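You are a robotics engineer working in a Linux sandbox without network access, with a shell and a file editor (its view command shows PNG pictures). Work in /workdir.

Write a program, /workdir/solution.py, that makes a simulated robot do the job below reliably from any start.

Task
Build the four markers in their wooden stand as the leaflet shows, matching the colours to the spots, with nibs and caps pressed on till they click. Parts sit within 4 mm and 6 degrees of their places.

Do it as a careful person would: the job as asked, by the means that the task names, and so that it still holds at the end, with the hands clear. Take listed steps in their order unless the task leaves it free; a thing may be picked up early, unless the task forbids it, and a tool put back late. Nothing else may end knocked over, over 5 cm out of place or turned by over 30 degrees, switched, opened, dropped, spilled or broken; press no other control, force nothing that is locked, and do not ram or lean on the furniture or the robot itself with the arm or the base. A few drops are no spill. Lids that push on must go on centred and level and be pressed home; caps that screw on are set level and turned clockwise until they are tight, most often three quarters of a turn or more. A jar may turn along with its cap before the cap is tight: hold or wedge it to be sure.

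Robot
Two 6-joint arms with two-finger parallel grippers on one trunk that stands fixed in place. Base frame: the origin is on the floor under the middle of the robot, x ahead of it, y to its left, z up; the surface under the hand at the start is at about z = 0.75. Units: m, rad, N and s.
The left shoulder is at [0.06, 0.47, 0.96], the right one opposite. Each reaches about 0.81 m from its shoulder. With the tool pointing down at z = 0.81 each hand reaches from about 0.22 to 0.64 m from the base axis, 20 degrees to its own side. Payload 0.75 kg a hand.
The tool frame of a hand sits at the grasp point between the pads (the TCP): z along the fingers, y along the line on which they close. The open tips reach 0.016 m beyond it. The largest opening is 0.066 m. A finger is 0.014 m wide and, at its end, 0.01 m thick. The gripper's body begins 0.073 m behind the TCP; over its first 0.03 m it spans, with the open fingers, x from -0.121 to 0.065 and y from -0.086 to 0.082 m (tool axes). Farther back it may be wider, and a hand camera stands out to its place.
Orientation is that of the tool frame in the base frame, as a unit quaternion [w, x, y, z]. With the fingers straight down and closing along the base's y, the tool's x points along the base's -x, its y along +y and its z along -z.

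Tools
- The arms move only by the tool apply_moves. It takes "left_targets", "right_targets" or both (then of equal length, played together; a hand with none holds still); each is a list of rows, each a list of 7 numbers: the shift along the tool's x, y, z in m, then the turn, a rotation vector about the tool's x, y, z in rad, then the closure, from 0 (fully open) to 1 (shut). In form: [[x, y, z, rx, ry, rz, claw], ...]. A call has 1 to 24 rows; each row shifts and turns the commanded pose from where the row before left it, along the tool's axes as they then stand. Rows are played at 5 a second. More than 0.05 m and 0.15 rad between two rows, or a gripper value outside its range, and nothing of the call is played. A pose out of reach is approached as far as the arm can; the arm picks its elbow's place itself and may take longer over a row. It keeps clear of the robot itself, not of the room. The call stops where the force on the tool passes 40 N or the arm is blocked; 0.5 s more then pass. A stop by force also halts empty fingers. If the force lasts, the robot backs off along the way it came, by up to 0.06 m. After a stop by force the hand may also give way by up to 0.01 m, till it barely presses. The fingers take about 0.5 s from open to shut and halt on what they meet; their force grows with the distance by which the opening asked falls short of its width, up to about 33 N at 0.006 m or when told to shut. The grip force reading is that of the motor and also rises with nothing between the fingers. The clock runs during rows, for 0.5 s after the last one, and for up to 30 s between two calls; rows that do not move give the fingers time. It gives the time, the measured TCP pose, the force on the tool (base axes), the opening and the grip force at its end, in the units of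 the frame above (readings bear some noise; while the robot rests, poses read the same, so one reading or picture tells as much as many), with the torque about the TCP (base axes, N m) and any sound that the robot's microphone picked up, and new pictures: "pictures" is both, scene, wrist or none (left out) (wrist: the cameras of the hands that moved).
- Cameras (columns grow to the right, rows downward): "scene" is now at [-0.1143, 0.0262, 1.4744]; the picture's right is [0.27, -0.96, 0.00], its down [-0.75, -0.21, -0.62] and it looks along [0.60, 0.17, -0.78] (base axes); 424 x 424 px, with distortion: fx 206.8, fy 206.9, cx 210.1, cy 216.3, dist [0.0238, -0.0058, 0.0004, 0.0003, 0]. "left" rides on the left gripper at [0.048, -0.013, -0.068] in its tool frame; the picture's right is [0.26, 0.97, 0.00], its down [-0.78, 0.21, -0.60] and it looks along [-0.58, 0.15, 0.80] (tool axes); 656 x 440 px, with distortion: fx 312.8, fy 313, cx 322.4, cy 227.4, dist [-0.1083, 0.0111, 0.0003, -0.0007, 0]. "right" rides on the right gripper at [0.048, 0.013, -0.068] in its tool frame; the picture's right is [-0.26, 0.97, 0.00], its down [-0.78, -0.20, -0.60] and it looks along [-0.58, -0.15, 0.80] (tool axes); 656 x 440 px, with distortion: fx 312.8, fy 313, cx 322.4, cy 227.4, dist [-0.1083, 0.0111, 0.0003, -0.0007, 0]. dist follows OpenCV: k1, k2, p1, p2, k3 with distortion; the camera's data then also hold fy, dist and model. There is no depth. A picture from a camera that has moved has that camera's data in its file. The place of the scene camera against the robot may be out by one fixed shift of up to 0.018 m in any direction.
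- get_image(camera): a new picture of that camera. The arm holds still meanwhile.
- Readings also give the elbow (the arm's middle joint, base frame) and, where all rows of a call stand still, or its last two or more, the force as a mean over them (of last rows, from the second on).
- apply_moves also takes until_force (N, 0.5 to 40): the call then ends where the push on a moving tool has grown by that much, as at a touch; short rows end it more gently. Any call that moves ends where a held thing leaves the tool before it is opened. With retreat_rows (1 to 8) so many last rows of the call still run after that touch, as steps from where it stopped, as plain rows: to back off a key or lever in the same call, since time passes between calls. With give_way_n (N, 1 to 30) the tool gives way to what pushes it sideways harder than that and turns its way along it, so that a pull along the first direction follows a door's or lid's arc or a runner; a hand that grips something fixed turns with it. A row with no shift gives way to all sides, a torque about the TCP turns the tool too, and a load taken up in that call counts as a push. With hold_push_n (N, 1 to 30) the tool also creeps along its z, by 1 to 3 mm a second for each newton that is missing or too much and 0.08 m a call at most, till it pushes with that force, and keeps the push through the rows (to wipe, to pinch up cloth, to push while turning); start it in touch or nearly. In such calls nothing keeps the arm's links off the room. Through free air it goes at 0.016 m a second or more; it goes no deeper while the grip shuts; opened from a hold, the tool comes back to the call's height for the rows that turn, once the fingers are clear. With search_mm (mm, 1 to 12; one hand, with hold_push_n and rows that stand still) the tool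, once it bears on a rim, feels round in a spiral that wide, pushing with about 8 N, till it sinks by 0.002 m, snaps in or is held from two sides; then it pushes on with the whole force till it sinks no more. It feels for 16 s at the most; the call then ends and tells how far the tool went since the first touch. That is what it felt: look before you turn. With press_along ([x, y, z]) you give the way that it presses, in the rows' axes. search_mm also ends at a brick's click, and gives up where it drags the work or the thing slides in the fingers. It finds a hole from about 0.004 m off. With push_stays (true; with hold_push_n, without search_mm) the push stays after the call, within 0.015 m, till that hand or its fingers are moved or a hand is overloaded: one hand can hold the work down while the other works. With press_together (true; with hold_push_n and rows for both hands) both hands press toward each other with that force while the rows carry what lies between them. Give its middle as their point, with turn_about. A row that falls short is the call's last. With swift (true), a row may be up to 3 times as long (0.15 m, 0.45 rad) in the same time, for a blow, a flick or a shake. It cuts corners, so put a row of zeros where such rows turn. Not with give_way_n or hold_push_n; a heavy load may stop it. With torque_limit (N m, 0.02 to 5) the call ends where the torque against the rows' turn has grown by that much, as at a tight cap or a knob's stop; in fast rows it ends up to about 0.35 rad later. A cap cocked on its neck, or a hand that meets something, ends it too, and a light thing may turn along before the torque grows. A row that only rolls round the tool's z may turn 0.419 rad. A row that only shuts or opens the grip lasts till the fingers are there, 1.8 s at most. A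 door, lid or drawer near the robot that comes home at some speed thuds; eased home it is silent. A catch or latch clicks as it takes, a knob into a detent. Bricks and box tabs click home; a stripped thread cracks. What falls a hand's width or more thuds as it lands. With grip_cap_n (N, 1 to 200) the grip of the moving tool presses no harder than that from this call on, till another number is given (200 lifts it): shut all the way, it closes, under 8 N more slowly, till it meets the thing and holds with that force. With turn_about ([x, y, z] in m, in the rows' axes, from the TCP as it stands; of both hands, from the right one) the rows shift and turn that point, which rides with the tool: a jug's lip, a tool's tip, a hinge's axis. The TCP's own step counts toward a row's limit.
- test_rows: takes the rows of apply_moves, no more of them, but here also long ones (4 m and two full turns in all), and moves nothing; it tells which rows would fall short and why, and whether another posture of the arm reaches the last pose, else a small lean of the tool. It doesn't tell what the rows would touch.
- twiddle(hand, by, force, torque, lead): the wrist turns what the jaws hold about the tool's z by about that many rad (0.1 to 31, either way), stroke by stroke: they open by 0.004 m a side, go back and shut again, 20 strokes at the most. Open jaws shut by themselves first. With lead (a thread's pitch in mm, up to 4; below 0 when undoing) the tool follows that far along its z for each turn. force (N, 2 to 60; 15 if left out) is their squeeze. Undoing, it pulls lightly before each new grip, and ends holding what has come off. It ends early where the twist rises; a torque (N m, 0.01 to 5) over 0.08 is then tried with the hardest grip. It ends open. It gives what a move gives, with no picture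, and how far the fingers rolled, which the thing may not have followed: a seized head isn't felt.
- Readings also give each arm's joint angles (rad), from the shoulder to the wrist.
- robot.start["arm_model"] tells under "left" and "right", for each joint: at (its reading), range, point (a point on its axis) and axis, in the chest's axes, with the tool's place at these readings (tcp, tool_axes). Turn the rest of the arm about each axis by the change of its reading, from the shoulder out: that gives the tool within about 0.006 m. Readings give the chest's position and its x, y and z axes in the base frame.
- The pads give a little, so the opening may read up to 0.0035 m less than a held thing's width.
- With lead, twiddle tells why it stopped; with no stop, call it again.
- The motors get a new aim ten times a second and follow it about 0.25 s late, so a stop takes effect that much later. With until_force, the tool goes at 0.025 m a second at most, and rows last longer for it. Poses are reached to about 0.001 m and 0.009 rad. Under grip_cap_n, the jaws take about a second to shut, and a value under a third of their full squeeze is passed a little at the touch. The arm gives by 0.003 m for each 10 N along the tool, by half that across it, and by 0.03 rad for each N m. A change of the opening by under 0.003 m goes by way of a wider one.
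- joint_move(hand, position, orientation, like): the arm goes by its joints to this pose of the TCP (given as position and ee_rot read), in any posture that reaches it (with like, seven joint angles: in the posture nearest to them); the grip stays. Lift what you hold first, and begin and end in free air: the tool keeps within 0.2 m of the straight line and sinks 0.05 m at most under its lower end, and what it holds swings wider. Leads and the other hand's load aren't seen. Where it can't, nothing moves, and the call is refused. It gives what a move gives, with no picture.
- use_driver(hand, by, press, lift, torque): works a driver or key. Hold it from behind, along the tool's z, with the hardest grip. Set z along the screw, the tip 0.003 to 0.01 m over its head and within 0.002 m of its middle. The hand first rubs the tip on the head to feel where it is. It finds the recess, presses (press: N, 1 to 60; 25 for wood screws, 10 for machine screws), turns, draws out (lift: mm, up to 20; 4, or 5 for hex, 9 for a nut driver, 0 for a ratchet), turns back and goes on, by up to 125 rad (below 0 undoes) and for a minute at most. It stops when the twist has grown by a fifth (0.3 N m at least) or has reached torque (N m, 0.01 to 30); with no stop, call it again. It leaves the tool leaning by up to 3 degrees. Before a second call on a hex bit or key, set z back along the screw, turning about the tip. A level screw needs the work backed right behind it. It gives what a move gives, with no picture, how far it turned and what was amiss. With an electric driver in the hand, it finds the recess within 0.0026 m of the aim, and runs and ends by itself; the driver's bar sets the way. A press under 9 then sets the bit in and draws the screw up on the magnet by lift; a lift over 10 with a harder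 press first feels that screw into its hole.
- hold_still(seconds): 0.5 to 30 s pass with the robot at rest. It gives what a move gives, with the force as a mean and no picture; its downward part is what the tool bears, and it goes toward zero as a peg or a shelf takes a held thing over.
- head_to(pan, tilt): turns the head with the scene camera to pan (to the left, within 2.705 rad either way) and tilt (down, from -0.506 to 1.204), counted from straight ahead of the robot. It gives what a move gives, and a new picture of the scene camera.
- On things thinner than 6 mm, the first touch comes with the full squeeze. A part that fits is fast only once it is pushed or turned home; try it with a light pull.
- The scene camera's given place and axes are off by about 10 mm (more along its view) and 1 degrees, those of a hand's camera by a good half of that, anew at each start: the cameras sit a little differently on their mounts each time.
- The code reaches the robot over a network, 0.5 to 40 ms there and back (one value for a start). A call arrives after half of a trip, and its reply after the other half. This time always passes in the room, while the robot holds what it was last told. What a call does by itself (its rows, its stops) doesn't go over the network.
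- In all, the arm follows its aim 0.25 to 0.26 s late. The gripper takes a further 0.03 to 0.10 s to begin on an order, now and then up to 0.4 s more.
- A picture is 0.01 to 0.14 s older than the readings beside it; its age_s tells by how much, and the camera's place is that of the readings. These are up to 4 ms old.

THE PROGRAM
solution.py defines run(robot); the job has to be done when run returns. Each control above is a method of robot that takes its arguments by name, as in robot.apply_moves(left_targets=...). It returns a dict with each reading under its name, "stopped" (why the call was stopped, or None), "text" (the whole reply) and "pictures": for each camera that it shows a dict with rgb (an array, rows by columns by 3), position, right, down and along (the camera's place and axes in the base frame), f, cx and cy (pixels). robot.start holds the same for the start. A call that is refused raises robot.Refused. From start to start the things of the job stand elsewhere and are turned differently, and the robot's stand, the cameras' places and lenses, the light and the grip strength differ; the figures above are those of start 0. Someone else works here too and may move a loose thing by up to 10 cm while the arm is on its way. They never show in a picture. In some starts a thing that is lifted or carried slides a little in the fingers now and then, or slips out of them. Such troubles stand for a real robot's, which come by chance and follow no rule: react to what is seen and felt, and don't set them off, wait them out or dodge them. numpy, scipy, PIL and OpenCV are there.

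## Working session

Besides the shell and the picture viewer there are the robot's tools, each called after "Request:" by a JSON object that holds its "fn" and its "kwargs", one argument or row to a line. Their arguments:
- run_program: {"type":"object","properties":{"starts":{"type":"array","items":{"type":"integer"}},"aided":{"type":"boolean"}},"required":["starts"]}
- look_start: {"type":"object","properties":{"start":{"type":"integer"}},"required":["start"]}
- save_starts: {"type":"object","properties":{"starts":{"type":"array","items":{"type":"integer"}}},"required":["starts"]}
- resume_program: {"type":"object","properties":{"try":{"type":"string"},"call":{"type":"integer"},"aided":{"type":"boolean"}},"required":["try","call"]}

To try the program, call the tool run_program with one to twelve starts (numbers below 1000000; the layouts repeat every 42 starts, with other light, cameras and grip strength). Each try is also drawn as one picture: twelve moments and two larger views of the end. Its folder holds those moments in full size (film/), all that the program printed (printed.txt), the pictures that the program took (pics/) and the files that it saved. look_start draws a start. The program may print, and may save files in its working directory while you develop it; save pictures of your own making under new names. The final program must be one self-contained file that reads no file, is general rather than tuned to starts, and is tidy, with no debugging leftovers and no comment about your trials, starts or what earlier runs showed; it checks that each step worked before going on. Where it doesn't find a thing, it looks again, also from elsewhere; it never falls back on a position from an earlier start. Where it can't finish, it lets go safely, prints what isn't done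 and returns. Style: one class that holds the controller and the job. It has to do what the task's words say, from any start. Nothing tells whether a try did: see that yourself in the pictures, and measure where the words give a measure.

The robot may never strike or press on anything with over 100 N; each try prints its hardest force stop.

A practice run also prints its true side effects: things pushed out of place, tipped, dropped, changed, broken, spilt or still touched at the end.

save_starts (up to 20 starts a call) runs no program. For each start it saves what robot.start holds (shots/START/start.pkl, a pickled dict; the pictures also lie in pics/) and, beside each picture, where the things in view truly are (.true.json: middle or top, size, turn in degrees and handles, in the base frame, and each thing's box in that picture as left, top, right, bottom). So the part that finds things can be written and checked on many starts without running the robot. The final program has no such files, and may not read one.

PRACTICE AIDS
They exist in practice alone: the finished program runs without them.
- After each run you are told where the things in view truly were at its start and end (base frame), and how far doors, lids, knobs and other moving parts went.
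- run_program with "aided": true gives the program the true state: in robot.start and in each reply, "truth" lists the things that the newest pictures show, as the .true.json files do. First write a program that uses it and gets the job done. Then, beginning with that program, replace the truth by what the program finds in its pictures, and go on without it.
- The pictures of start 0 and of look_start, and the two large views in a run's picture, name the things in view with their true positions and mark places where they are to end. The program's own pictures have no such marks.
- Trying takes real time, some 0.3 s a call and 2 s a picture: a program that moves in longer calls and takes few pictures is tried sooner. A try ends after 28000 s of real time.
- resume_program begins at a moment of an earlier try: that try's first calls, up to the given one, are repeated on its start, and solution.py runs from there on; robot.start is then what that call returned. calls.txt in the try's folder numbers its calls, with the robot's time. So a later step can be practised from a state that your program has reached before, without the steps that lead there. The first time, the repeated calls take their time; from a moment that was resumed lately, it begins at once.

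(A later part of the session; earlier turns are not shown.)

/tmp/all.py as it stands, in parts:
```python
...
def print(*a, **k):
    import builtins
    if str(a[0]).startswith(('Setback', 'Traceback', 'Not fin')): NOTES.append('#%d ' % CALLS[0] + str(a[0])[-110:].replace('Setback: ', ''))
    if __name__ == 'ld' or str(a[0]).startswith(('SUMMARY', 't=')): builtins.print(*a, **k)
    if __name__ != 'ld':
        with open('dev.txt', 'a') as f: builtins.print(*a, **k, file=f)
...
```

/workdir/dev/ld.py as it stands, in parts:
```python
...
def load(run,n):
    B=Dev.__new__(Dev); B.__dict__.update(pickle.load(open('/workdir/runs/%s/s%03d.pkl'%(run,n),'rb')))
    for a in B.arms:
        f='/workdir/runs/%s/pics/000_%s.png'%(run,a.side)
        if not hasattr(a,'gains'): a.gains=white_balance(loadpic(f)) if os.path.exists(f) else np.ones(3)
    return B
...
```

View /tmp/a.png

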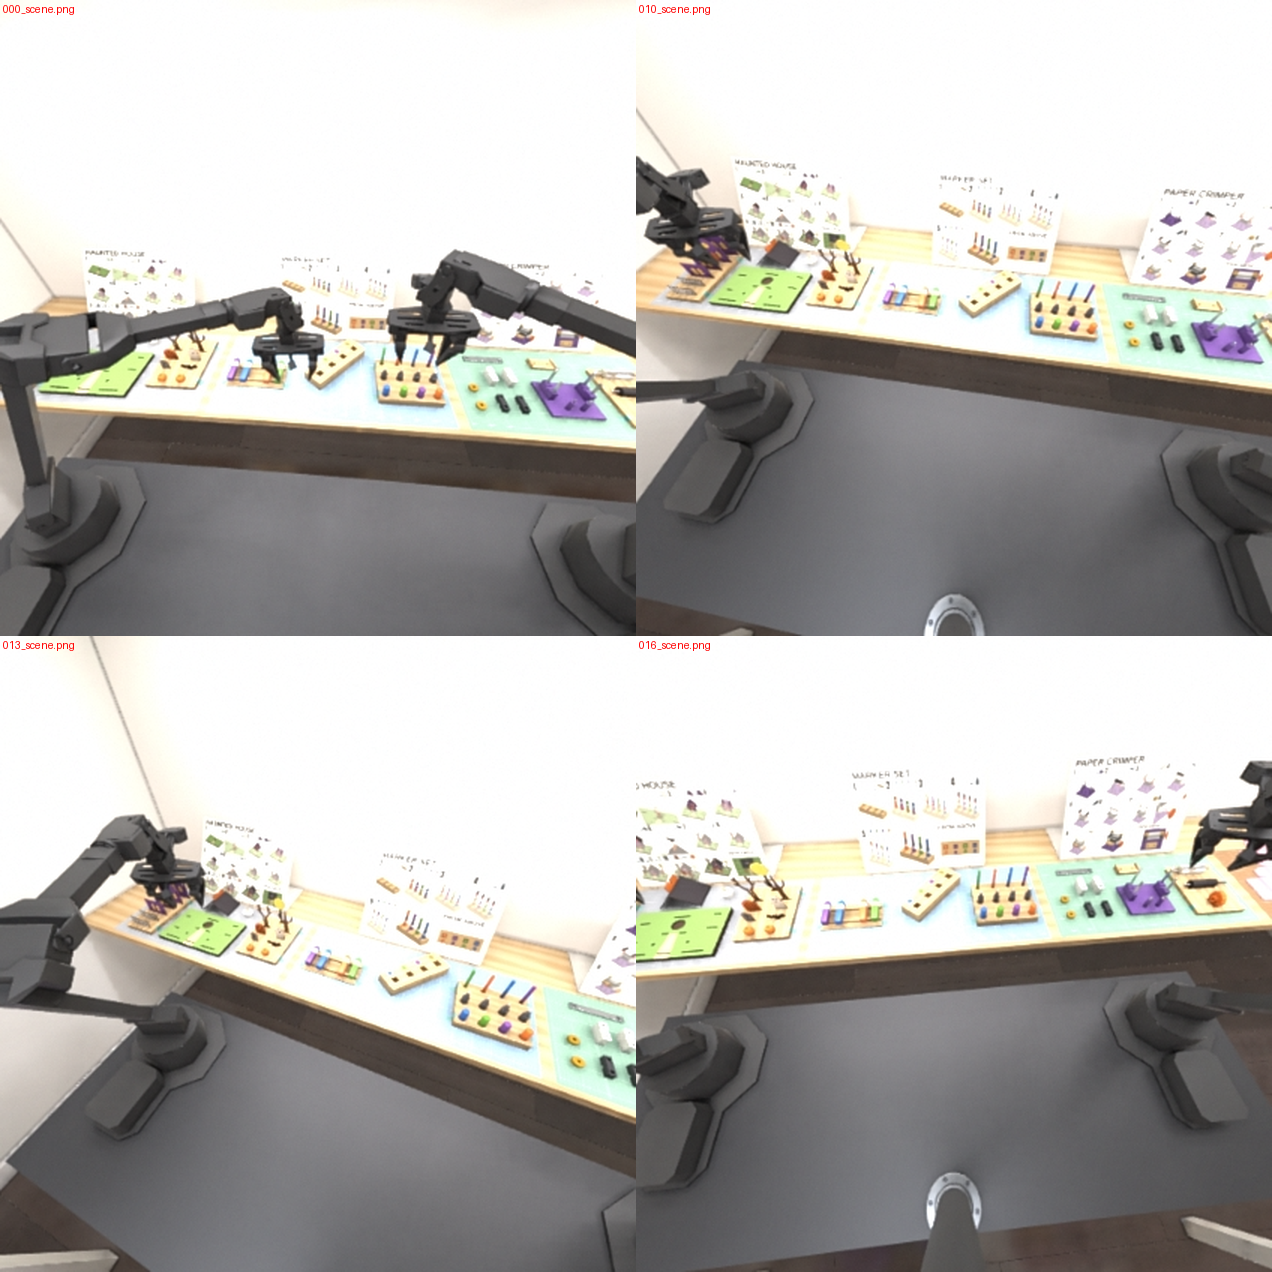

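```bash
cd /workdir; grep -n "self.mat\b\|self\.mat\[\|find_mat\|MAT_LENGTH\|within_kit" src/*.py; sed -n 1,175p src/e_job.py
```

```text
src/a_head.py:264:RACK_TOP, TRAY_FLOOR, MAT_LENGTH = 24.7 * MM, 15 * MM, 0.72
src/b_filter.py:53:        self.mat = self.stand = self.rack = self.tray = self.leaflet = self.hole_colours = None
src/c_see.py:131:        guesses = np.array([T for T in guesses if self.within_kit(T[:3, 3])]).reshape(-1, 4, 4)
src/c_see.py:169:    def find_mat(self, picture):
src/c_see.py:184:        middle = max(y[:, 0], key=lambda middle: np.sum(abs(y[mat] - middle) < MAT_LENGTH / 2))
src/c_see.py:185:        mat &= abs(y - middle) < MAT_LENGTH / 2 + 0.03
src/c_see.py:188:    def within_kit(self, point):
src/c_see.py:190:        near_mat = np.all((point[:2] > self.mat[0] - 0.12) & (point[:2] < self.mat[1] + 0.06))
src/e_job.py:59:            place = np.array([self.mat[:, 0].mean(), y]) + np.array(shift) / 100
src/e_job.py:90:        self.mat = self.find_mat(overview["pictures"]["scene"])
src/e_job.py:92:        views = [self.scan(right, self.mat[0, 1] + 0.11, lambda: all(part.colour != VIVID for part in self.parts))]
src/e_job.py:95:        views.append(self.scan(left, self.mat[:, 1].mean(), lambda: self.hole_colours))
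src/e_job.py:99:        self.scan(left, self.mat[1, 1] - 0.12, lambda: not any(part.lost for part in self.parts))

    # --------------------------------------------------------------------------------- taking stock

    def look_down(self, arm, place, yaw=0.0, tilt=0.0, distance=0.34):
        """Looks at a place on the table, more aslant than asked if the reach requires it."""
        self.park(self.other(arm))
        for more in np.arange(0, 41, 5) * DEG:
            T = self.viewpoint(arm, np.r_[place[:2], TABLE], yaw, tilt + more, distance)
            if joints_for(arm.side, T)[2] > 0.5:
                break
        self.travel(arm, self.above(arm, T, 0))
        self.play(arm, [arm.command] * 2)
        return self.look(arm)

    def look_at(self, arm, place, swerve, tilt, distance=0.31):
        """Like look_down, with swerve and tilt in degrees from the arm's own direction."""
        bearing = np.arctan2(*(place[:2] - SHOULDER[arm.side][:2])[::-1])
        return self.look_down(arm, place, bearing + swerve * DEG, tilt * DEG, distance)

    def add_kit(self):
        """Sets up the things of the kit: the parts in the rack ride on it, all else is still to be found."""
        self.stand, self.rack = (self.add_frame(kind, None, pose(), np.zeros(6), SHAPES[kind])
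                                 for kind in ("stand", "rack"))
        self.parts = [self.add_frame("barrel", None, pose(), np.zeros(6), SHAPES["barrel"], colour)
                      for colour in range(4)]
        self.parts += [self.add_frame(kind, self.rack, pose([x, y, z]), IN_RACK, SHAPES[kind],
                                      DARK if kind == "nib" else VIVID)
                       for kind, (x, z) in RACK_ROWS.items() for y in RACK_COLUMNS]
        for thing in (self.stand, self.rack, *self.parts):
            thing.lost, thing.failures, thing.strayed = thing.parent is None, 0, False
            thing.hole = thing.clicked_at = None
        self.refresh()

    def discover(self, view):
        """Searches a picture for whatever of the kit is unknown."""
        for finger in view.camera.parent.fingers:
            finger.seen = finger.seen or (self.match(view, finger) or 0) >= GOOD_FIT
        # Marks repeat along a block, so it counts as found only where all four colours show on it.
        if self.stand.seen and self.hole_colours is None:
            self.hole_colours = self.read_colours(view, apply(self.stand.T, SPOTS[:, None] + MM * UP))
            self.stand.lost = self.hole_colours is None
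        for kind, needed in (("cap", 4), ("cartridge", 3)):
            row = [part for part in self.parts if part.kind == kind and part.colour == VIVID]
            if row and self.rack.seen and not self.rack.lost:
                along = np.outer([0.25, 0.5, 0.8], LENGTH[kind] * UP)
                colours = self.read_colours(view, np.array([apply(part.T, along) for part in row]), needed)
                self.rack.lost = kind == "cap" and colours is None
                for part, colour in zip(row, colours or ()):
                    part.colour = colour
        for part in self.parts:
            if part.lost and self.leaflet:
                self.find(view, part)

    def scan(self, arm, y, found):
        """Looks at the mat around one side coordinate until found() holds. Returns the last view."""
        for shift, distance in (((-2, 0), 36), ((-8, 0), 33), ((4, 0), 33), ((-2, 5), 29), ((-2, -5), 29),
                                ((-10, 6), 33), ((-10, -6), 33), ((6, 6), 33), ((6, -6), 33),
                                ((-2, 14), 34), ((-2, -14), 34)):
            place = np.array([self.mat[:, 0].mean(), y]) + np.array(shift) / 100
            view = self.look_down(arm, place, distance=distance / 100)
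            self.discover(view)
            if found():
                return view
        raise Setback("a part of the kit was not found")

    def cross_check(self):
        """Ties the arms together: each looks at the block that the other one has found."""
        pending = list(zip(self.arms, (self.rack, self.stand)))
        for swerve in (0, 25, -25):
            for arm, block in pending[:]:
                self.look_at(arm, block.T[:3, 3], swerve, 0, 0.33)
                if block.seen:
                    pending.remove((arm, block))
        if pending:
            raise Setback(f"the two cameras do not agree on the {pending[0][1].kind}")

    def survey(self, head):
        """Finds the kit, and learns the errors of both arms from several views of it.

        The first overview is the picture of the start, or a new one if the head's pan and tilt are given.
        """
        left, right = self.arms
        for arm in self.arms:
            self.swing(arm, joints_for(arm.side, self.above(arm, arm.T, 1.05)))
        overview = self.robot.start
        if head:
            self.park(left)
            self.park(right)
            overview = self.robot.head_to(pan=head[0], tilt=head[1])
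        self.mat = self.find_mat(overview["pictures"]["scene"])
        self.add_kit()
        views = [self.scan(right, self.mat[0, 1] + 0.11, lambda: all(part.colour != VIVID for part in self.parts))]
        for swerve, tilt in ((-35, 20), (35, 20)):
            self.look_at(right, self.rack.T[:3, 3], swerve, tilt)
        views.append(self.scan(left, self.mat[:, 1].mean(), lambda: self.hole_colours))
        self.find_leaflet(views)
        for swerve, tilt in ((-35, 20), (35, 20)):
            self.look_at(left, self.stand.T[:3, 3], swerve, tilt)
        self.scan(left, self.mat[1, 1] - 0.12, lambda: not any(part.lost for part in self.parts))
        barrels = np.array([apply(part.T, part.shape.middle) for part in self.parts[:4]])
        self.tray = self.add_frame("tray", None, pose([*barrels[:, :2].mean(0), TABLE]), np.zeros(6),
                                   wooden_block(55, np.ptp(barrels[:, 1]) / 2 / MM + 35, TRAY_FLOOR / MM))
        self.refresh()
        self.cross_check()
        self.calibrated, self.stand.confirmed = True, self.stand.T

    def find_in_seats(self, view, part):
        """Tries whether a part has dropped into a free seat. Nibs and caps then sit on it loosely."""
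        if part is self.stand:
            return False
        kept = part.parent, part.base, part.lost, self.covariance.copy()
        seats = [self.seat_of(part.kind, hole) for hole in self.open_holes(part.kind)] + self.rack_seats(part)
        pressed = part.kind in PRESSED
        for seat, height in product(seats, (0, 8 * MM) if pressed else [0]):
            deviations = spread(1.5, 4, 3, 0) if pressed and seat.hole is not None else spread(0.5, 0.6, 0.5, 1)
            self.put(part, seat.parent, raised(seat.base, height), deviations)
            marks = probes(part.kind)
            marks = apply(part.T, marks[(marks[:, 3] == OWN) & (marks[:, 4] > 0), :3][-1])
            shows = self.colour_at(view, marks[None], part.colour)[0] > 0.5
            least = GOOD_FIT if seat.hole is None else SURE_FIT
            if shows and (self.match(view, part, least) or 0) >= least:
                home = part.clicked_at if pressed else self.hole_colours.index(part.colour)
                part.hole = home if seat.hole == home else None
                return True
        part.parent, part.base, part.lost, self.covariance = kept
        self.refresh()
        return False

    def search(self, thing):
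        """Looks for a lost thing from where it was last seen outward. A further view has to bear a find out."""
        last = thing.T[:3, 3].copy()
        places = sorted(product(self.rack.T[0, 3] + np.array([-0.07, 0.09]), np.arange(-0.3, 0.6, 0.17)),
                        key=lambda place: norm(place - last[:2]))
        for count, place in enumerate([last, last, *places, *places[:5]]):
            arm = min(self.arms, key=lambda arm: abs(SHOULDER[arm.side][1] - place[1]) + 0.5 * bool(arm.held))
            swerve, tilt = ((-30, -10), (30, 12))[count % 2]
            try:
                view = self.look_at(arm, np.array(place), swerve, tilt, 0.32)
                if not thing.lost or self.find_in_seats(view, thing) or self.find(view, thing):
                    for swerve, tilt in ((-swerve, 15), (0, 0), (swerve, 25)):
                        found = thing.T
                        self.look_at(arm, found[:3, 3], swerve, tilt, 0.28)
                        if thing.seen and not shifted(found, thing.T):
                            thing.confirmed = thing.T
                            return
            except self.setbacks:
                self.regroup()
            thing.lost, thing.hole = True, None
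        raise Setback(f"the {name_of(thing)} was not found")

    # ------------------------------------------------------------------------------------- the job

    def pick(self, plan):
        """Comes down on a part in two stages, each with a look at it, then grips and lifts it."""
        arm, part = plan.arm, plan.part
        planned = part.T

        def goal(height):
            return self.above(arm, raised(part.T @ plan.grip, height), 0, LEAST_BEND)

        def come_down(height, pace):
            self.drive(arm, goal(height), pace)
            if height < over and arm.T[2, 3] > goal(height)[2, 3] + 7 * MM:
                raise Setback(f"the hand met something on its way to the {name_of(part)}")

        self.park(self.other(arm))
        over = top_of(part) + 28 * MM - goal(0)[2, 3]
        self.travel(arm, goal(over + 10 * MM))
        arm.opening = plan.opening
        for height in (over, 12 * MM):
            come_down(height, 15 * MM)
            self.look(arm)
            if part.seen is False:
                part.lost = True
                raise Setback(f"the {name_of(part)} is not where it was")
```

```bash
cd /workdir; cat src/a_head.py
```

```text
"""Builds the four markers of the kit in their wooden stand.

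One Kalman filter holds the errors of both arms and their cameras and the pose of every thing of
the kit. It is fed by fitting the outlines of the things to the pictures of the hand cameras.
The arms are steered joint by joint, allowing for their sag and play.
"""
import math
from contextlib import suppress
from functools import cache
from itertools import islice, permutations, product
from types import SimpleNamespace

import cv2
import numpy as np
from numpy.linalg import inv, norm, solve
from scipy.spatial.distance import cdist
from scipy.spatial.transform import Rotation

MM, DEG = 1e-3, np.pi / 180
TABLE = 0.75
UP = np.array([0.0, 0.0, 1.0])


class Record(SimpleNamespace):
    """Named values; records are the same only if they are one and the same."""
    __eq__, __ne__, __hash__ = object.__eq__, object.__ne__, object.__hash__


# ---------------------------------------------------------------------------------- rigid motions


def turn(vector):
    """The rotation matrix of a rotation vector."""
    angle = math.hypot(*vector)
    x, y, z = (float(part) / (angle or 1) for part in vector)
    s, c = math.sin(angle), math.cos(angle)
    k = 1 - c
    return np.array([[c + k * x * x, k * x * y - s * z, k * x * z + s * y],
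                     [k * x * y + s * z, c + k * y * y, k * y * z - s * x],
                     [k * x * z - s * y, k * y * z + s * x, c + k * z * z]])


def pose(position=(0, 0, 0), axes=np.eye(3)):
    T = np.zeros((4, 4))
    T[:3, :3], T[:3, 3], T[3, 3] = axes, position, 1
    return T


def motion(step):
    """The pose made by a shift and a rotation vector."""
    return pose(step[:3], turn(step[3:]))


def step_between(A, B):
    """Shift and rotation vector from pose A to pose B, in the axes of A."""
    T = inv(A) @ B
    return np.r_[T[:3, 3], Rotation.from_matrix(T[:3, :3]).as_rotvec()]


def shifted(A, B):
    """Whether two poses differ by more than a plan allows for."""
    step = step_between(A, B)
    return norm(step[:3]) > 8 * MM or norm(step[3:]) > 7 * DEG


def upright(position=(0, 0, 0), yaw=0.0):
    return pose(position, turn(UP * yaw))


def raised(T, height):
    return pose(UP * height) @ T


def yaw_of(T):
    return np.arctan2(T[1, 0] - T[0, 1], T[0, 0] + T[1, 1])


def apply(T, points):
    """Points in the base of one pose, or of each of a stack of poses."""
    moved = np.asarray(points) @ np.swapaxes(T[..., :3, :3], -1, -2)
    return moved + (T[:3, 3] if T.ndim == 2 else T[..., None, :3, 3])


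def adjoint(T):
    R = T[:3, :3]
    return np.block([[R, np.cross(T[:3, 3], R.T).T], [np.zeros((3, 3)), R]])


def tool_axes(yaw, tilt):
    """Fingers down, swung forward by tilt with the camera below them, then turned by yaw."""
    return turn(UP * yaw) @ turn([0, np.pi - tilt, 0])


def ramp(x, zero, one):
    return np.clip((x - zero) / (one - zero), 0, 1)


# --------------------------------------------------------------------------------------- the arms

SHOULDER = {"left": np.array([0.06, 0.47, 0.96]), "right": np.array([0.06, -0.47, 0.96])}
PARKED = {"left": pose([0.3, 0.56, 1.06], tool_axes(0.3, 0.2)),
          "right": pose([0.3, -0.56, 1.06], tool_axes(-0.3, 0.2))}
JOINT_SIGNS = {"left": np.array([-1, 1, 1, -1, 1, -1]), "right": np.ones(6)}
CAMERA_MOUNT = {"left": [0.0474, -0.0127, -0.0682, -0.5438, -0.4179, 1.2641],
                "right": [0.0474, 0.0127, -0.0682, -0.4481, -0.5825, 1.7593]}
JOINT_RANGE = np.array([[-3.05, -1.81, 0.035, -3.05, -1.83, -3.05],
                        [3.05, 1.22, 3.1, 3.05, 2.19, 3.05]])
JOINT_AXES = np.eye(3)[[2, 1, 1, 2, 1, 2]]
JOINT_LEVERS = np.array([0.81, 0.81, 0.5, 0.2, 0.2, 0])
UPPER_ARM, FOREARM, HAND = np.array([0.06, 0, 0.3]), 0.3, 0.1997
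FULL_OPENING, ARM_BERTH, LEAST_BEND, WRIST_BEND = 66 * MM, 25 * MM, 0.35, 0.25
DRIFT = np.array([1.2, 1.2, 1.5, 2, 2, 2]) * 1e-3


def chain(side, q):
    """The tool's pose, each joint's axis and a point on it, and the weight's lever about it."""
    R, place, axes, points = np.eye(3), SHOULDER[side], [], []
    for axis, angle, link in zip(JOINT_AXES, q, (0 * UP, UPPER_ARM, FOREARM * UP, 0 * UP, 0 * UP, HAND * UP)):
        R = R @ turn(axis * angle)
        axes.append(R @ axis)
        points.append(place)
        place = place + R @ link
    axes, points = np.array(axes), np.array(points)
    masses = ((1.2, points[2], 2), (1.0, points[3], 3), (0.9, place - 0.1 * R[:, 2] - 0.01 * R[:, 0], 6))
    levers = sum(kg * (at - points) * (np.arange(6) < joints)[:, None] for kg, at, joints in masses)
    load = levers[:, 0] * axes[:, 1] - levers[:, 1] * axes[:, 0]
    return Record(T=pose(place, R), axes=axes, points=points, load=load)


def joints_for(side, T, near=np.zeros(6)):
    """The joint angles for tool poses, in the wrist posture closest to near; NaN out of reach."""
    x, y, z = np.moveaxis(T[..., :3, 3] - HAND * T[..., :3, 2] - SHOULDER[side], -1, 0)
    upper, kink = norm(UPPER_ARM), np.arctan2(UPPER_ARM[0], UPPER_ARM[2])
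    cosine = (x * x + y * y + z * z - upper ** 2 - FOREARM ** 2) / (2 * upper * FOREARM)
    elbow, waist = np.arccos(np.where(abs(cosine) < 1, cosine, np.nan)), np.arctan2(y, x)
    lean = np.arctan2(np.hypot(x, y), z) - np.arctan2(FOREARM * np.sin(elbow), upper + FOREARM * cosine)
    sin, cos, sin0, cos0 = np.sin(lean + elbow), np.cos(lean + elbow), np.sin(waist), np.cos(waist)
    forearm = np.stack([cos * cos0, cos * sin0, -sin, -sin0, cos0, 0 * sin, sin * cos0, sin * sin0, cos], -1)
    M = np.moveaxis(forearm.reshape(*T.shape[:-2], 3, 3) @ T[..., :3, :3], (-2, -1), (0, 1))
    one, other = (np.stack([waist, lean - kink, elbow + kink, np.arctan2(s * M[1, 2], s * M[0, 2]),
                            s * np.arccos(np.clip(M[2, 2], -1, 1)), np.arctan2(s * M[2, 1], -s * M[2, 0])], -1)
                  for s in (1, -1))
    return np.where((norm(one - near, axis=-1) <= norm(other - near, axis=-1))[..., None], one, other)


def joints_along(side, start, end, near=np.zeros(6)):
    """The joint angles at end, after a straight shift from start that keeps the tool's axes."""
    for T in np.linspace(start, end, 6):
        near = joints_for(side, T, near)
    return near


def route(start, end):
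    """Joint waypoints, none far from the last. The forearm rolls only while the wrist is bent."""
    def bent(q, sign):
        return np.r_[q[:4], sign * max(sign * q[4], WRIST_BEND), q[5]]

    last = np.copysign(1, end[4])
    first = last if abs(start[4]) < WRIST_BEND else np.sign(start[4])
    stops = [start, bent(start, first), bent(end, last), end]
    if first != last:
        middle = start + (end - start) * start[4] / (start[4] - end[4])
        stops[2:2] = [bent(middle, first), bent(middle, last)]
    return [q for a, b in zip(stops, stops[1:]) if abs(b - a).max() > 1e-6
            for q in np.linspace(a, b, 2 + int(abs(b - a).max() / 1.1))[1:]] or [end]


def gap_to_body(points):
    """Distances to the robot's deck and to the feet of its shoulders."""
    x, y, z = np.moveaxis(points, -1, 0)
    shoulder = np.hypot(x - SHOULDER["left"][0], abs(y) - SHOULDER["left"][1])
    return np.minimum(*(np.hypot(beside.clip(0), above.clip(0))
                        for beside, above in ((x - 0.19, z - 0.84), (shoulder - 0.125, z - 0.9))))


def joint_lag(load, heading):
    """How far each joint comes to rest beyond its command: sag by weight, less friction."""
    sag = np.array([0, 1.5, 0, 0, -1, 0]) + np.array([0, 22, 8, 100, 75, 0]) * load
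    friction = np.array([2.7, 7.5, 5.5, 4, 4, 5.5]) + np.array([0, 12, 3.5, 25, 25, 0]) * abs(load)
    return (sag - heading * friction) * 1e-3


# ----------------------------------------------------------------------------------------- shapes

ORANGE, PURPLE, GREEN, BLUE, VIVID, WOOD, DARK, WHITE, OWN, SHADE = range(10)
COLOUR_NAMES = ("orange", "purple", "green", "blue")
AROUND = np.array([[np.cos(a), np.sin(a)] for a in (np.arange(32) + 0.5) * np.pi / 16])


def ring(z, half_x, half_y=None, corner=None):
    """A rounded rectangle at height z, or a circle."""
    half_y, corner = half_y or half_x, corner or half_x
    outline = np.sign(AROUND) * [half_x - corner, half_y - corner] + 1.002 * corner * AROUND
    return np.c_[outline, np.full(len(AROUND), z)]


def edge_samples(start, end, normals, colours):
    """Rows of point, direction, the normals and colours of the faces on both sides, and length."""
    length = norm(end - start)
    count = int(np.ceil(length / (3 * MM)))
    return [[*(start + (k + 0.5) / count * (end - start)), *(end - start) / length,
             *normals[0], *normals[1], *colours, length / count] for k in range(count)]


def loft(*levels):
    """A shape through outlines in mm, each given with the colour of the faces above it."""
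    V = np.array([outline for outline, _ in levels], float) * MM
    colours = [levels[0][1]] + [colour for _, colour in levels]
    before = np.roll(V, 1, axis=1)
    sides = np.cross((V - before)[1:] + (V - before)[:-1], np.diff(V + before, axis=0))
    sides /= norm(sides, axis=2, keepdims=True)
    flat = np.tile(UP, (1, V.shape[1], 1))
    N = np.concatenate([-flat, sides, flat])
    edges, solids = [], []
    for k, outline in enumerate(V):
        height = V[k + 1, 0, 2] - outline[0, 2] if k + 1 < len(V) else 0
        for j, corner in enumerate(outline):
            edges += edge_samples(before[k, j], corner, N[k:k + 2, j], colours[k:k + 2])
            if height > 1.5 * MM:
                edges += edge_samples(V[k + 1, j], corner, N[k + 1, [j, (j + 1) % len(outline)]],
                                      2 * [colours[k + 1]])
        if height > 2.5 * MM:
            walls = np.c_[sides[k], np.sum(sides[k] * outline, 1)][::1 if len(outline) < 8 else 2]
            solids.append(np.vstack([walls, [*UP, V[k + 1, 0, 2]], [*-UP, -outline[0, 2]]]))
    low, high = V.min((0, 1)), V.max((0, 1))
    return Record(edges=np.array(edges), solids=solids, middle=(low + high) / 2, radius=norm(high - low) / 2)


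def wooden_block(half_x, half_y, height):
    """Its sides merge with their shadow, so only the outline of its top is fitted."""
    return loft((ring(0, half_x, half_y, 3.3), SHADE), (ring(height - 0.4, half_x, half_y, 3.3), WOOD),
                (ring(height, half_x - 0.4, half_y - 0.4, 2.9), WOOD))


def stand_shape():
    shape = wooden_block(110, 37.5, 36)
    square = np.array([[1, 1, 0], [1, -1, 0], [-1, -1, 0], [-1, 1, 0]]) * 10.5 * MM
    for places, rim, colours in ((SPOTS, ring(0.1, 8.95) * MM, (WOOD, VIVID)), (HOLES, square, (SHADE, WOOD))):
        for place, (start, end) in product(places, zip(np.roll(rim, 1, axis=0), rim)):
            shape.edges = np.vstack([shape.edges, edge_samples(place + start, place + end, (UP, UP), colours)])
    return shape


def finger_shape(sign):
    """A finger with its tip on y = 0; only the flanks near the tip are exact enough to be fitted."""
    levels = []
    for z, back, front, inner, outer in FINGER_SECTIONS:
        corners = np.array([[front, inner, z], [front, outer, z], [back, outer, z], [back, inner, z]])
        levels.append(((corners * [1, sign, 1])[::sign], DARK))
    shape = loft(*levels)
    shape.edges = shape.edges[shape.edges[:, 2] > -18 * MM]
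    return shape


def palm_shape():
    return loft((ring(-260, 38, 38, 10), DARK), (ring(-140, 38, 38, 10), DARK),
                (ring(-140, 95, 87, 60) - [27, 0, 0], DARK), (ring(-73, 95, 87, 60) - [27, 0, 0], DARK))


FINGER_SECTIONS = ((-68, -28, 30, 4, 26), (-48, -26, 32, 4.5, 26), (-34, -20, 17.5, 4.7, 23),
                   (-19, -14.0, 14.0, 3.25, 16.3), (15, -2.0, 7.9, 0, 1.5))
SPOTS = np.array([[x, -21.5, 36] for x in (-81, -27, 27, 81)]) * MM
HOLES = np.array([[x, 8, 36] for x in (-81, -27, 27, 81)]) * MM
RACK_TOP, TRAY_FLOOR, MAT_LENGTH = 24.7 * MM, 15 * MM, 0.72
RACK_COLUMNS = np.array([-75, -25, 25, 75]) * MM
RACK_ROWS = {"cap": (-60 * MM, 20 * MM), "nib": (0, 20 * MM), "cartridge": (60 * MM, 5 * MM)}
SHAPES = {
    "stand": stand_shape(),
    "rack": wooden_block(79.8, 94.8, RACK_TOP / MM),
    "leaflet": loft((ring(0, 2, 213, 1), WHITE), (ring(312, 2, 213, 1), WHITE)),
    "barrel": loft((ring(0, 9.4, 9.4, 3.1), OWN), (ring(0.5, 9.9, 9.9, 3.6), OWN),
                   (ring(51.8, 9.9, 9.9, 3.6), WHITE), (ring(66, 9.9, 9.9, 3.6), OWN),
                   (ring(79.8, 9.9, 9.9, 3.6), OWN), (ring(79.8, 7.35), OWN), (ring(87, 7.35), OWN),
                   (ring(88, 6.35), OWN)),
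    "cartridge": loft((ring(0, 3), OWN), (ring(1.9, 4.9), OWN), (ring(92.1, 4.9), OWN), (ring(94, 3), OWN)),
    "nib": loft((ring(0, 10.05), DARK), (ring(25.7, 10.05), DARK), (ring(25.7, 6.3), DARK), (ring(36, 6.3), DARK),
                (ring(44.2, 2.9), WHITE), (ring(49, 2.5), WHITE), (ring(54, 0.6), WHITE)),
    "cap": loft((ring(0, 9.9), OWN), (ring(36, 9.9), OWN), (ring(38, 7.9), OWN)),
}

LENGTH = {"barrel": 88 * MM, "cartridge": 94 * MM, "nib": 54 * MM, "cap": 38 * MM}
RADIUS = {"barrel": 10 * MM, "cartridge": 5 * MM, "nib": 10 * MM, "cap": 10 * MM}
COLOUR_BAND = {"barrel": 52 * MM, "cartridge": 94 * MM, "nib": 36 * MM, "cap": 38 * MM}


def probes(kind):
    """Points of a thing with the colour that they should show (weight > 0) or should not."""
    if kind == "stand":
        rows = [(*spot, VIVID, 4) for spot in SPOTS]
        rows += [(x * MM, y * MM, 36 * MM, WOOD, 1) for x in (-102, -54, 0, 54, 102) for y in (-25, 0, 25)]
        rows += [(x * MM, y * MM, 0, WOOD, -1) for x, y in product((-130, 0, 130), (-60, 0, 60)) if x or y]
    elif kind == "leaflet":
        rows = [(0, y * MM, z * MM, WHITE, 1) for y in range(-200, 201, 40) for z in (14, 24)]
        rows += [(0, y * MM, z * MM, WHITE, -1) for y in range(-200, 201, 40) for z in (-4, -14)]
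        rows += [(0, sign * y * MM, z * MM, WHITE, weight) for sign in (-1, 1) for z in (20, 60)
                 for y, weight in ((180, 1), (205, 1), (222, -1), (245, -1))]
    elif kind == "rack":
        rows = [(RACK_ROWS[part][0], y, z * MM, colour, 3) for y in RACK_COLUMNS for part, z, colour in
                (("cap", 48, VIVID), ("nib", 42, DARK), ("cartridge", 65, VIVID))]
        rows += [(x * MM, y * MM, 25 * MM, WOOD, 1) for x in (-70, -30, 30) for y in (-50, 0, 50)]
    else:
        band, wide = COLOUR_BAND[kind], RADIUS[kind] + 7 * MM
        rows = [(0, 0, z, OWN, 2) for z in np.linspace(0.12, 0.88, 5) * band]
        rows += [(x, 0, z, OWN, -1) for x in (-wide, wide) for z in (0.2 * band, 0.8 * band)]
        rows += {"barrel": [(0, 0, 59 * MM, WHITE, 2), (0, 0, 75 * MM, OWN, 2)],
                 "nib": [(0, 0, 48 * MM, WHITE, 2)]}.get(kind, [])
    return np.array(rows)


def laid(kind, middle, yaw):
    """The pose of a part that lies with its middle at a point."""
    return upright(middle, yaw) @ motion([0, 0, 0, np.pi / 2, 0, 0]) @ pose(-LENGTH[kind] / 2 * UP)


def top_of(part):
    return max(apply(part.T, [0 * UP, LENGTH[part.kind] * UP])[:, 2]) + RADIUS[part.kind] * (abs(part.T[2, 2]) < 0.5)


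def rides_on(frame, other):
    return frame is other or frame is not None and rides_on(frame.parent, other)


def name_of(thing):
    return f"{COLOUR_NAMES[thing.colour]} {thing.kind}" if thing.colour < VIVID else thing.kind


def make_seat(parent, base, hole=None, gate=0, entry=0, drops=(0,)):
    """A place for a part. Over it lie: a tight fit at gate, a first touch at entry, heights to let go."""
    return Record(parent=parent, base=base, hole=hole, gate=gate, entry=entry, drops=drops)


def seat_pose(seat):
    return seat.parent.T @ seat.base if seat.parent else seat.base


def part_balls(kind):
    radius = RADIUS[kind]
    return np.array([(0, 0, z, radius) for z in np.linspace(radius, LENGTH[kind] - radius, 7)])


@cache
def gripper_balls(side, opening):
    """Balls (x, y, z, radius) in the tool's frame that cover the hand and the pinch between the fingers' roots."""
    sections, balls = np.array(FINGER_SECTIONS, float), []
    for z in (13, 8, 3, -3, -10, -19, -30, -42, -55):
        back, front, inner, outer = (np.interp(z, sections[:, 0], sections[:, k]) for k in range(1, 5))
        radius = max(3, (outer - inner) / 2)
        balls += [(x, sign * (opening / MM / 2 + inner + radius), z, radius)
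                  for x in (back + radius, (back + front) / 2, front - radius) for sign in (1, -1, 0)[:2 + (z < -25)]]
    camera_y = -14 if side == "left" else 14
    balls += [(52, camera_y, -76, 16), (32, camera_y, -84, 10)]
    balls += [(x, y, -93, 20) for x in (-8, 8) for y in range(-66, 67, 22)]
    balls += [(x, y, -116, 19) for x in (-104, -86) for y in (-8, 8)] + [(-55, 0, -118, 18)]
    balls += [(0, 0, z, 36) for z in (-130, -165, -200)]
    return np.array(balls) * MM


# --------------------------------------------------------------------------------------- pictures

FINGER_TINT, LEAST_PATCH = np.array([1.02, 1, 0.97]), 15


def make_view(picture):
    """A picture with its lens."""
    image = cv2.GaussianBlur(picture["rgb"].astype(np.float32) / 255, (0, 0), 0.6)
    lens = np.array([[picture["f"], 0, picture["cx"]], [0, picture["fy"], picture["cy"]], [0, 0, 1]])
    return Record(image=image, lens=lens, dist=np.array(picture["dist"], float))


def white_balance(picture):
    """Gains against a hand camera's colour cast, which shows most on the grey fingers low in its picture."""
    image = make_view(picture).image
    lower = cv2.blur(image[len(image) // 2:], (5, 5)).reshape(-1, 3)
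    grey = lower[lower.sum(1) <= np.percentile(lower.sum(1), 30)].mean(0)
    return (FINGER_TINT * grey[1] / grey) ** 0.75


def balanced_hsv(image, gains):
    """Hue, saturation and value after the gains; what is overexposed stays so."""
    clipped = ramp(image, 0.94, 1)
    image = np.minimum(image * np.maximum(gains, clipped + (1 - clipped) * gains), 1)
    return cv2.split(cv2.cvtColor(image.astype(np.float32), cv2.COLOR_RGB2HSV))


def colour_maps(hue, sat, val):
    """For each colour, how well each pixel of a hand camera's picture fits it."""
    def near(centre, width):
        return ramp(abs((hue - centre + 180) % 360 - 180), width + 8, width) * ramp(val, 0.08, 0.16)

    # The mat is a paler blue than the blue parts. Bright light washes all colours out, and glossy
    # sides take on the mat's hue.
    bluish = (near(208, 16) > 0.5) & (sat > 0.08) & (val > 0.45)
    mat = np.median(sat[bluish]) if bluish.sum() > 8000 else 0.25
    rich = sat + 0.08 * ramp(val, 0.9, 1)
    shaded = 0.4 * near(270, 65) * ramp(val, 0.5, 0.4)
    sheen = 0.7 * near(140, 35) * ramp(sat, 0.14, 0.22) * ramp(val, 0.72, 0.64)
    redder = np.clip(27 + 5 * ramp(val, 0.98, 1) - hue, -9, 6) / 60
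    maps = [near(20, 13) * ramp(rich + redder, 0.45, 0.55),
            np.maximum(near(297, 36) * ramp(rich, 0.2, 0.3), shaded),
            np.maximum(near(96, 24) * ramp(rich, 0.3, 0.42), sheen),
            np.maximum(near(219, 14) * ramp(sat, mat + 0.08, mat + 0.18), shaded)]
    maps += [np.max(maps, 0), near(40, 20) * ramp(rich, 0.08, 0.16) * ramp(sat, 0.65, 0.55),
             ramp(val, 0.62, 0.45) * ramp(sat * val, 0.18, 0.11), ramp(sat, 0.35, 0.18) * ramp(val, 0.35, 0.5)]
    return np.array(maps, np.float32)


def project(view, points):
    """Pixels of points given in the camera's axes."""
    x, y = np.moveaxis(points[..., :2] / np.maximum(points[..., 2:], MM), -1, 0)
    r2 = np.minimum(x * x + y * y, 3.5)
    k1, k2, p1, p2, k3 = view.dist
    gain = 1 + r2 * (k1 + r2 * (k2 + r2 * k3))
    bent = np.stack([x * gain + 2 * p1 * x * y + p2 * (r2 + 2 * x * x),
                     y * gain + 2 * p2 * x * y + p1 * (r2 + 2 * y * y)], -1)
    return bent * np.diag(view.lens)[:2] + view.lens[:2, 2]


def in_picture(view, pixels):
    return np.all((pixels > 4) & (pixels < np.array(view.image.shape[1::-1]) - 5), axis=-1)


def on_level(view, eye, pixels, z):
    """Where the rays of the pixels from the camera pose eye meet the height z."""
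    flat = cv2.undistortPoints(np.array(pixels, float).reshape(-1, 1, 2), view.lens, view.dist)[:, 0]
    rays = np.c_[flat, np.ones(len(flat))] @ eye[:3, :3].T
    return eye[:3, 3] + rays * ((z - eye[2, 3]) / np.minimum(rays[:, 2:], -0.01))


def sample(image, pixels):
    return cv2.remap(image, pixels.astype(np.float32), None, cv2.INTER_LINEAR, borderMode=cv2.BORDER_REPLICATE)


def blobs(view, colour):
    """The pixels of each patch of a colour. Dark ones are worn down, to part them from shadows."""
    patches = []
    for wear in (2, 5) if colour == DARK else [0]:
        mask = cv2.erode((view.maps[colour] > 0.5).astype(np.uint8), None, iterations=wear)
        _, labels, stats, _ = cv2.connectedComponentsWithStats(mask)
        for label, (x, y, width, height, area) in enumerate(stats):
            if label and area >= LEAST_PATCH:
                patches.append(np.argwhere(labels[y:y + height, x:x + width] == label)[:, ::-1] + [x, y])
    return patches


def hidden(eye, points, things):
    """Which points the things hide from the place eye."""
    covered = np.zeros(len(points), bool)
    rays = points - eye
    for thing in things:
        middle = apply(thing.T, thing.shape.middle) - eye
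        along = np.clip(rays @ middle / np.sum(rays * rays, 1), 0, 1)
        close = np.flatnonzero(~covered & (norm(along[:, None] * rays - middle, axis=1) < thing.shape.radius))
        if not len(close):
            continue
        start, ways = (eye - thing.T[:3, 3]) @ thing.T[:3, :3], rays[close] @ thing.T[:3, :3]
        for walls in thing.shape.solids:
            rate = ways @ walls[:, :3].T + 1e-12
            reach = (walls[:, 3] - 0.4 * MM - walls[:, :3] @ start) / rate
            enter = np.where(rate < 0, reach, 0).max(1, initial=0)
            covered[close] |= enter < np.where(rate > 0, reach, 1).min(1, initial=1)
    return covered


def visible_edges(view, eye, thing, things):
    """The outline of a thing as the camera at pose eye should see it."""
    E, seen = thing.shape.edges, inv(eye) @ thing.T
    sight = inv(seen)[:3, 3] - E[:, :3]
    sight /= norm(sight, axis=1, keepdims=True)
    first, second = np.sum(sight * E[:, 6:9], 1), np.sum(sight * E[:, 9:12], 1)
    rim = (first > 0) != (second > 0)
    border = (first > 0.1) & (second > 0.1) & (E[:, 12] != E[:, 13])
    flipped = np.where(rim, second > 0, np.isin(E[:, 13], (OWN, VIVID)) | np.isin(E[:, 12], (WHITE, SHADE)))
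    colours = np.where(flipped, E[:, 13], E[:, 12]).astype(int)
    keep = np.flatnonzero((rim | border) & (colours != SHADE))
    points = apply(seen, E[keep, :3])
    keep = keep[(points[:, 2] > 0.5 * norm(points[:, :2], axis=1)) & in_picture(view, project(view, points))]
    keep = keep[~hidden(eye[:3, 3], apply(thing.T, E[keep, :3]), things)]
    E, flipped, colours = E[keep], flipped[keep], colours[keep]
    pixels = project(view, apply(seen, E[:, :3]))
    tangents = (project(view, apply(seen, E[:, :3] + 1e-4 * E[:, 3:6])) - pixels) * 1e4
    scale = norm(tangents, axis=1) + 1e-9
    return Record(points=E[:, :3], pixels=pixels, length=scale * E[:, 14],
                  normals=tangents[:, ::-1] * [1, -1] * (np.where(flipped, -1, 1) / scale)[:, None],
                  colours=np.where(colours == OWN, thing.colour, colours))


def group_edges(view, eye, group, things):
    """The outlines of several things as one, in the axes of the first."""
    members = [visible_edges(view, eye, thing, things) for thing in group]
    for edges, thing in zip(members, group):
        edges.points = apply(inv(group[0].T) @ thing.T, edges.points)
    return Record(**{key: np.concatenate([vars(edges)[key] for edges in members]) for key in vars(members[0])})


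def find_edges(view, edges, reach):
    """Adds, for each outline point, the four best steps of colour across it within reach pixels."""
    offsets = np.arange(-reach - 3, reach + 3.1, 0.5)
    across = edges.pixels[:, None] + offsets[:, None] * edges.normals[:, None]
    along = (edges.normals[:, ::-1] * [1, -1])[:, None]
    profile = sum(sample(view.image, across + k * along) for k in (-1, 0, 1)) / 3
    slope = norm(profile[:, 2:] - profile[:, :-2], axis=2)
    fit = np.zeros(across.shape[:2])
    for colour in set(edges.colours):
        fit[edges.colours == colour] = sample(view.maps[colour], across[edges.colours == colour])
    before, peak, after = slope[:, 4:-6], slope[:, 5:-5], slope[:, 6:-4]
    bright = profile.max(2) + 0.01
    alike = np.where(edges.colours[:, None] == WOOD, ramp(bright[:, 10:-2] / bright[:, 2:-10], 0.75, 0.92), 1)
    score = (((peak >= before) & (peak > after)) * peak ** 2 / (peak ** 2 + 0.04 ** 2)
             * (0.03 + 0.97 * fit[:, 2:-10]) * (1 - 0.85 * fit[:, 10:-2] * alike))
    where = offsets[6:-6] + np.clip(0.25 * (before - after) / np.minimum(before - 2 * peak + after, -1e-9), -1, 1)
    best = np.argsort(-score, axis=1)[:, :4]
    edges.found, edges.score = np.take_along_axis(where, best, 1), np.take_along_axis(score, best, 1)


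def edge_errors(view, seen, edges, blur):
    """Distance to the found edges, its weight, and its change with a step of the thing."""
    points = apply(seen, edges.points)
    pixels = project(view, points)
    gain = np.stack([np.sum((project(view, points + 1e-5 * axis) - pixels) * edges.normals, 1) * 1e5
                     for axis in seen[:3, :3].T], 1)
    errors = edges.found - np.sum((pixels - edges.pixels) * edges.normals, 1)[:, None]
    weights = edges.score * np.exp(-0.5 * (errors / blur) ** 2)
    total = weights.sum(1)
    return (np.sum(weights * errors, 1) / (total + 1e-9), total / (total + 0.1),
            np.c_[gain, np.cross(edges.points, gain)])
```

```bash
cd /workdir; ls shots | wc -l; ls shots/0 shots/0/pics; python - <<'E'
import json,glob,numpy as np
d=json.load(open('shots/0/pics/000_scene.true.json'))
print(type(d), list(d)[:5] if isinstance(d,dict) else len(d))
th=d if isinstance(d,list) else d[list(d)[0]]
print(json.dumps(d)[:1500])
E
sed -n '/def build/,$p' src/e_job.py | head -150; grep -n "    def " src/e_job.py
```

```text
242
shots/0:
pics
start.pkl

shots/0/pics:
000_left.json
000_left.png
000_left.true.json
000_right.json
000_right.png
000_right.true.json
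000_scene.json
000_scene.png
000_scene.true.json
<class 'dict'> ['time_s', 'things']
{"time_s": 0.0, "things": [{"name": "marker stand", "centre": [0.46, 0.142, 0.768], "size": [0.22, 0.075, 0.036], "yaw": 144.0, "tilt": 0, "foot_top_z": [0.75, 0.786], "box": [196, 187, 246, 227]}, {"name": "orange marker barrel", "centre": [0.462, 0.368, 0.775], "size": [0.02, 0.02, 0.088], "yaw": -89.0, "tilt": 90, "foot_top_z": [0.765, 0.785], "box": [167, 187, 178, 203]}, {"name": "orange ink cartridge", "centre": [0.52, -0.055, 0.802], "size": [0.01, 0.01, 0.094], "yaw": -90.0, "tilt": 0, "foot_top_z": [0.755, 0.849], "box": [269, 191, 275, 205]}, {"name": "purple marker barrel", "centre": [0.462, 0.473, 0.775], "size": [0.02, 0.02, 0.088], "yaw": -87.0, "tilt": 90, "foot_top_z": [0.765, 0.785], "box": [146, 183, 157, 199]}, {"name": "purple ink cartridge", "centre": [0.52, -0.155, 0.802], "size": [0.01, 0.01, 0.094], "yaw": -90.0, "tilt": 0, "foot_top_z": [0.755, 0.849], "box": [292, 196, 301, 210]}, {"name": "green marker barrel", "centre": [0.46, 0.325, 0.775], "size": [0.02, 0.02, 0.088], "yaw": -86.0, "tilt": 90, "foot_top_z": [0.765, 0.785], "box": [176, 189, 186, 206]}, {"name": "green ink cartridge", "centre": [0.52, -0.005, 0.802], "size": [0.01, 0.01, 0.094], "yaw": -90.0, "tilt": 0, "foot_top_z": [0.755, 0.849], "box": [257, 189, 262, 203]}, {"name": "blue marker barrel", "centre": [0.464, 0.409, 0.775], "size": [0.02, 0.02, 0.088], "yaw": -87.0, "tilt": 90, "foot_top_z": [0.765, 0.785], "box": [159, 185, 170, 201]}, {"name": "blue ink cartridge", "centre": [0
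    def build(self):
        """Fills the stand, one kind of part after the other."""
        patience, troubled = 25, False
        for kind in SEATS:
            while self.open_holes(kind):
                plan = None
                try:
                    if troubled:
                        self.regroup()
                    for thing in (self.stand, *self.parts):
                        if thing.lost:
                            self.search(thing)
                    if self.open_holes(kind):
                        plan = self.next_move(kind)
                        self.move(plan)
                    troubled = False
                except self.setbacks as setback:
                    print(f"Setback: {setback}")
                    patience, troubled = patience - (1 if plan else 7), True
                    if plan:
                        plan.part.failures += 1
                    if patience < 0:
                        raise Setback("there were too many setbacks") from None

    def withdraw(self):
        """Sets down what is still held, in up to three attempts, and takes both hands away."""
        for arm in 3 * self.arms:
            with suppress(*self.setbacks):
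                if arm.held:
                    self.regroup()
                    self.stand.confirmed = self.stand.T
                    plan = best_of(plan for places in filter(None, self.resting_places(arm.held))
                                   for plan in self.plan_moves(arm.held, places))
                    if plan is not NO_PLAN:
                        self.move(plan)
        for arm in self.arms:
            with suppress(*self.setbacks):
                self.park(arm)

    def take_stock(self):
        """Surveys the kit, from the beginning again if the pictures do not add up."""
        for head in (None, (0.15, 0.9), (0.4, 0.8), (-0.1, 1.0)):
            try:
                return self.survey(head)
            except self.setbacks as setback:
                print(f"Setback: {setback}")
                self.forget()
        raise Setback("the kit could not be made out")

    def work(self):
        """Does the job, or tells what is left undone, and takes the hands away."""
        try:
            self.take_stock()
            self.build()
        except Setback as setback:
            missing = [name_of(part) for part in self.parts if part.hole is None] or ["all"]
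            print(f"Not finished, as {setback}. Not in place: {', '.join(missing)}.")
        self.withdraw()


def run(robot):
    MarkerBuilder(robot).work()
4:    def look_down(self, arm, place, yaw=0.0, tilt=0.0, distance=0.34):
15:    def look_at(self, arm, place, swerve, tilt, distance=0.31):
20:    def add_kit(self):
34:    def discover(self, view):
54:    def scan(self, arm, y, found):
66:    def cross_check(self):
77:    def survey(self, head):
107:    def find_in_seats(self, view, part):
129:    def search(self, thing):
153:    def pick(self, plan):
158:        def goal(height):
161:        def come_down(height, pace):
188:    def take_hold(self, arm, part):
200:    def tool_over(self, plan, height):
208:    def miss(self, plan):
212:    def line_up(self, plan):
249:    def clicked_home(self, plan):
252:    def feed(self, plan, heights):
257:        def stuck():
279:    def lower(self, plan):
294:    def let_go(self, plan):
309:    def move(self, plan):
323:    def regroup(self):
333:    def build(self):
357:    def withdraw(self):
372:    def take_stock(self):
382:    def work(self):
```

```bash
cd /workdir; ls dev/fm*.py; cat dev/$(ls -t dev | grep '^fm' | head -1); cat dev/ld.py; cat dev/mk.sh; cat dev/x1.py
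```

```text
dev/fm.py
dev/fm2.py
dev/fm3.py
import sys; sys.path.insert(0,'/workdir/dev')
from fm2 import *
def find_mat(picture):
    view = make_view(picture)
    bright = view.image.max(2) > 0.5
    red, green, blue = cv2.split(view.image / np.median(view.image[bright], 0))
    blueness = cv2.erode(bright * (red < green) * (green < blue) * (1 - red / (blue + 1e-3)), np.ones((2, 2)))
    eye = pose(picture["position"], np.c_[picture["right"], picture["down"], picture["along"]])
    x, y = np.meshgrid(np.arange(0.2, 0.8, 0.005), np.arange(-0.8, 1, 0.005))
    pixels = project(view, apply(inv(eye), np.dstack([x, y, 0 * x + TABLE])))
    blueness = sample(blueness, pixels) * in_picture(view, pixels)
    level = np.percentile(blueness, 96)
    mat = blueness > 0.65 * level
    span = np.convolve(mat.sum(1), np.ones(150), "same")
    mat &= abs(y - y[span.argmax(), 0]) < 0.39
    L.append((level,mat.sum()))
    return np.percentile(np.c_[x[mat], y[mat]], [2, 98], axis=0)
L=[]
report(find_mat,'new'); L=np.array(L); print(np.percentile(L,[0,1,5,50,95,100],axis=0).round(2))
def find_mat2(picture):
    view = make_view(picture)
    bright = view.image.max(2) > 0.5
    red, green, blue = cv2.split(view.image / np.median(view.image[bright], 0))
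    bluish = cv2.morphologyEx((bright & (red < 0.88 * blue) & (green < blue) & (red < green)).astype(np.uint8),
                              cv2.MORPH_OPEN, np.ones((3, 3)))
    eye = pose(picture["position"], np.c_[picture["right"], picture["down"], picture["along"]])
    points = on_level(view, eye, np.argwhere(bluish)[:, ::-1], TABLE)[:, :2] if bluish.any() else np.zeros((0, 2))
    points = points[(points[:, 0] > 0.1) & (norm(points, axis=1) < 1)]
    C.append(len(points)); V.append(np.median(view.image.max(2)[bluish>0]))
    middle = max(np.arange(-0.4, 0.6, 0.01), key=lambda y: np.sum(abs(points[:, 1] - y) < 0.36))
    points = points[abs(points[:, 1] - middle) < 0.39]
    return np.percentile(points, [2, 98], axis=0) if len(points) > 500 else None
C=[];V=[]
report(find_mat2,'win'); print(np.percentile(C,[0,1,5,50,95,100]),np.percentile(V,[0,1,5,50,95,100]).round(2))
import sys,pickle,types,os
OWN_CODE=os.environ.get('CODE')
if OWN_CODE: src=open('/workdir/runs/%s/solution.py'%OWN_CODE).read()
else: src=''.join(open('/workdir/src/'+f).read() for f in('a_head.py','b_filter.py','c_see.py','d_move.py','e_job.py'))+open('/workdir/dev/tail.py').read()
open('/tmp/all.py','w').write(src)
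exec(compile(src,'/tmp/all.py','exec'))
def load(run,n):
    B=Dev.__new__(Dev); B.__dict__.update(pickle.load(open('/workdir/runs/%s/s%03d.pkl'%(run,n),'rb')))
    for a in B.arms:
        f='/workdir/runs/%s/pics/000_%s.png'%(run,a.side)
        if not hasattr(a,'gains'): a.gains=white_balance(loadpic(f)) if os.path.exists(f) else np.ones(3)
    return B
def log(run): return pickle.load(open('/workdir/runs/%s/log.pkl'%run,'rb'))
import json
from PIL import Image
def pics(run):
    return [f for f in sorted(glob.glob('/workdir/runs/%s/pics/*.png'%run),key=lambda f:int(os.path.basename(f).split('_')[0])) if not os.path.basename(f).startswith('000')]
def picmap(run):
    n=[e[0] for e in log(run) if e[1] in('get_image','head_to')]; P=pics(run)
    return dict(zip(n[::-1],P[::-1]))
def loadpic(f):
    p=json.load(open(f[:-4]+'.json')); p['rgb']=np.array(Image.open(f).convert('RGB')); p['rgb']=(p['rgb']*eval(os.environ.get('GAIN','1'))).clip(0,255).astype(np.uint8); return p
class End(BaseException): pass
class Fake:
    class Refused(Exception): pass
    def __init__(s,run,n0=0,n1=10**9):
        L=log(run); s.P=picmap(run); s.n1=n1
        s.start=[e[3] for e in L if e[1]!='refused' and 'left_width' in e[3]][0]
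        if os.path.exists('/workdir/runs/%s/pics/000_scene.png'%run): s.start=dict(s.start,pictures={c:loadpic('/workdir/runs/%s/pics/000_%s.png'%(run,c)) for c in('scene','left','right')})
        s.L=[e for e in L if e[0]>n0 or (e[0]==n0 and e[1]=='refused')]
    def __getattr__(s,name):
        def call(**k):
            if not s.L or s.L[0][0]>s.n1: raise End()
            n,nm_,k0,m=s.L.pop(0)
            if nm_=='refused': raise s.Refused(m)
            if nm_!=name: print('DIVERGED at',n,nm_,name); raise End()
            m=dict(m)
            if n in s.P: m['pictures']={k.get('camera','scene'):loadpic(s.P[n])}
            return m
        return call
#!/bin/bash
# mk.sh [dev tail files]
cd /workdir/src; cat a_head.py b_filter.py c_see.py d_move.py e_job.py > /workdir/solution.py
for f in "$@"; do cat /workdir/dev/$f >> /workdir/solution.py; done
python -c "import ast;ast.parse(open('/workdir/solution.py').read())"
RESUME=None
def main(B):
    B.saving=False
    B.take_stock()
    e=[norm(apply(p.T,p.shape.middle)-truth_of(B,p)['centre'])*1000 for p in [B.stand]+B.parts if truth_of(B,p)]
    NOTES.append('pics %d maxerr %.0f n%d unseen %s' % (sum(x[1]=='get_image' for x in B.robot.log), max(e), len(e), [nm(p) for p in B.parts if p.lost]))
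```

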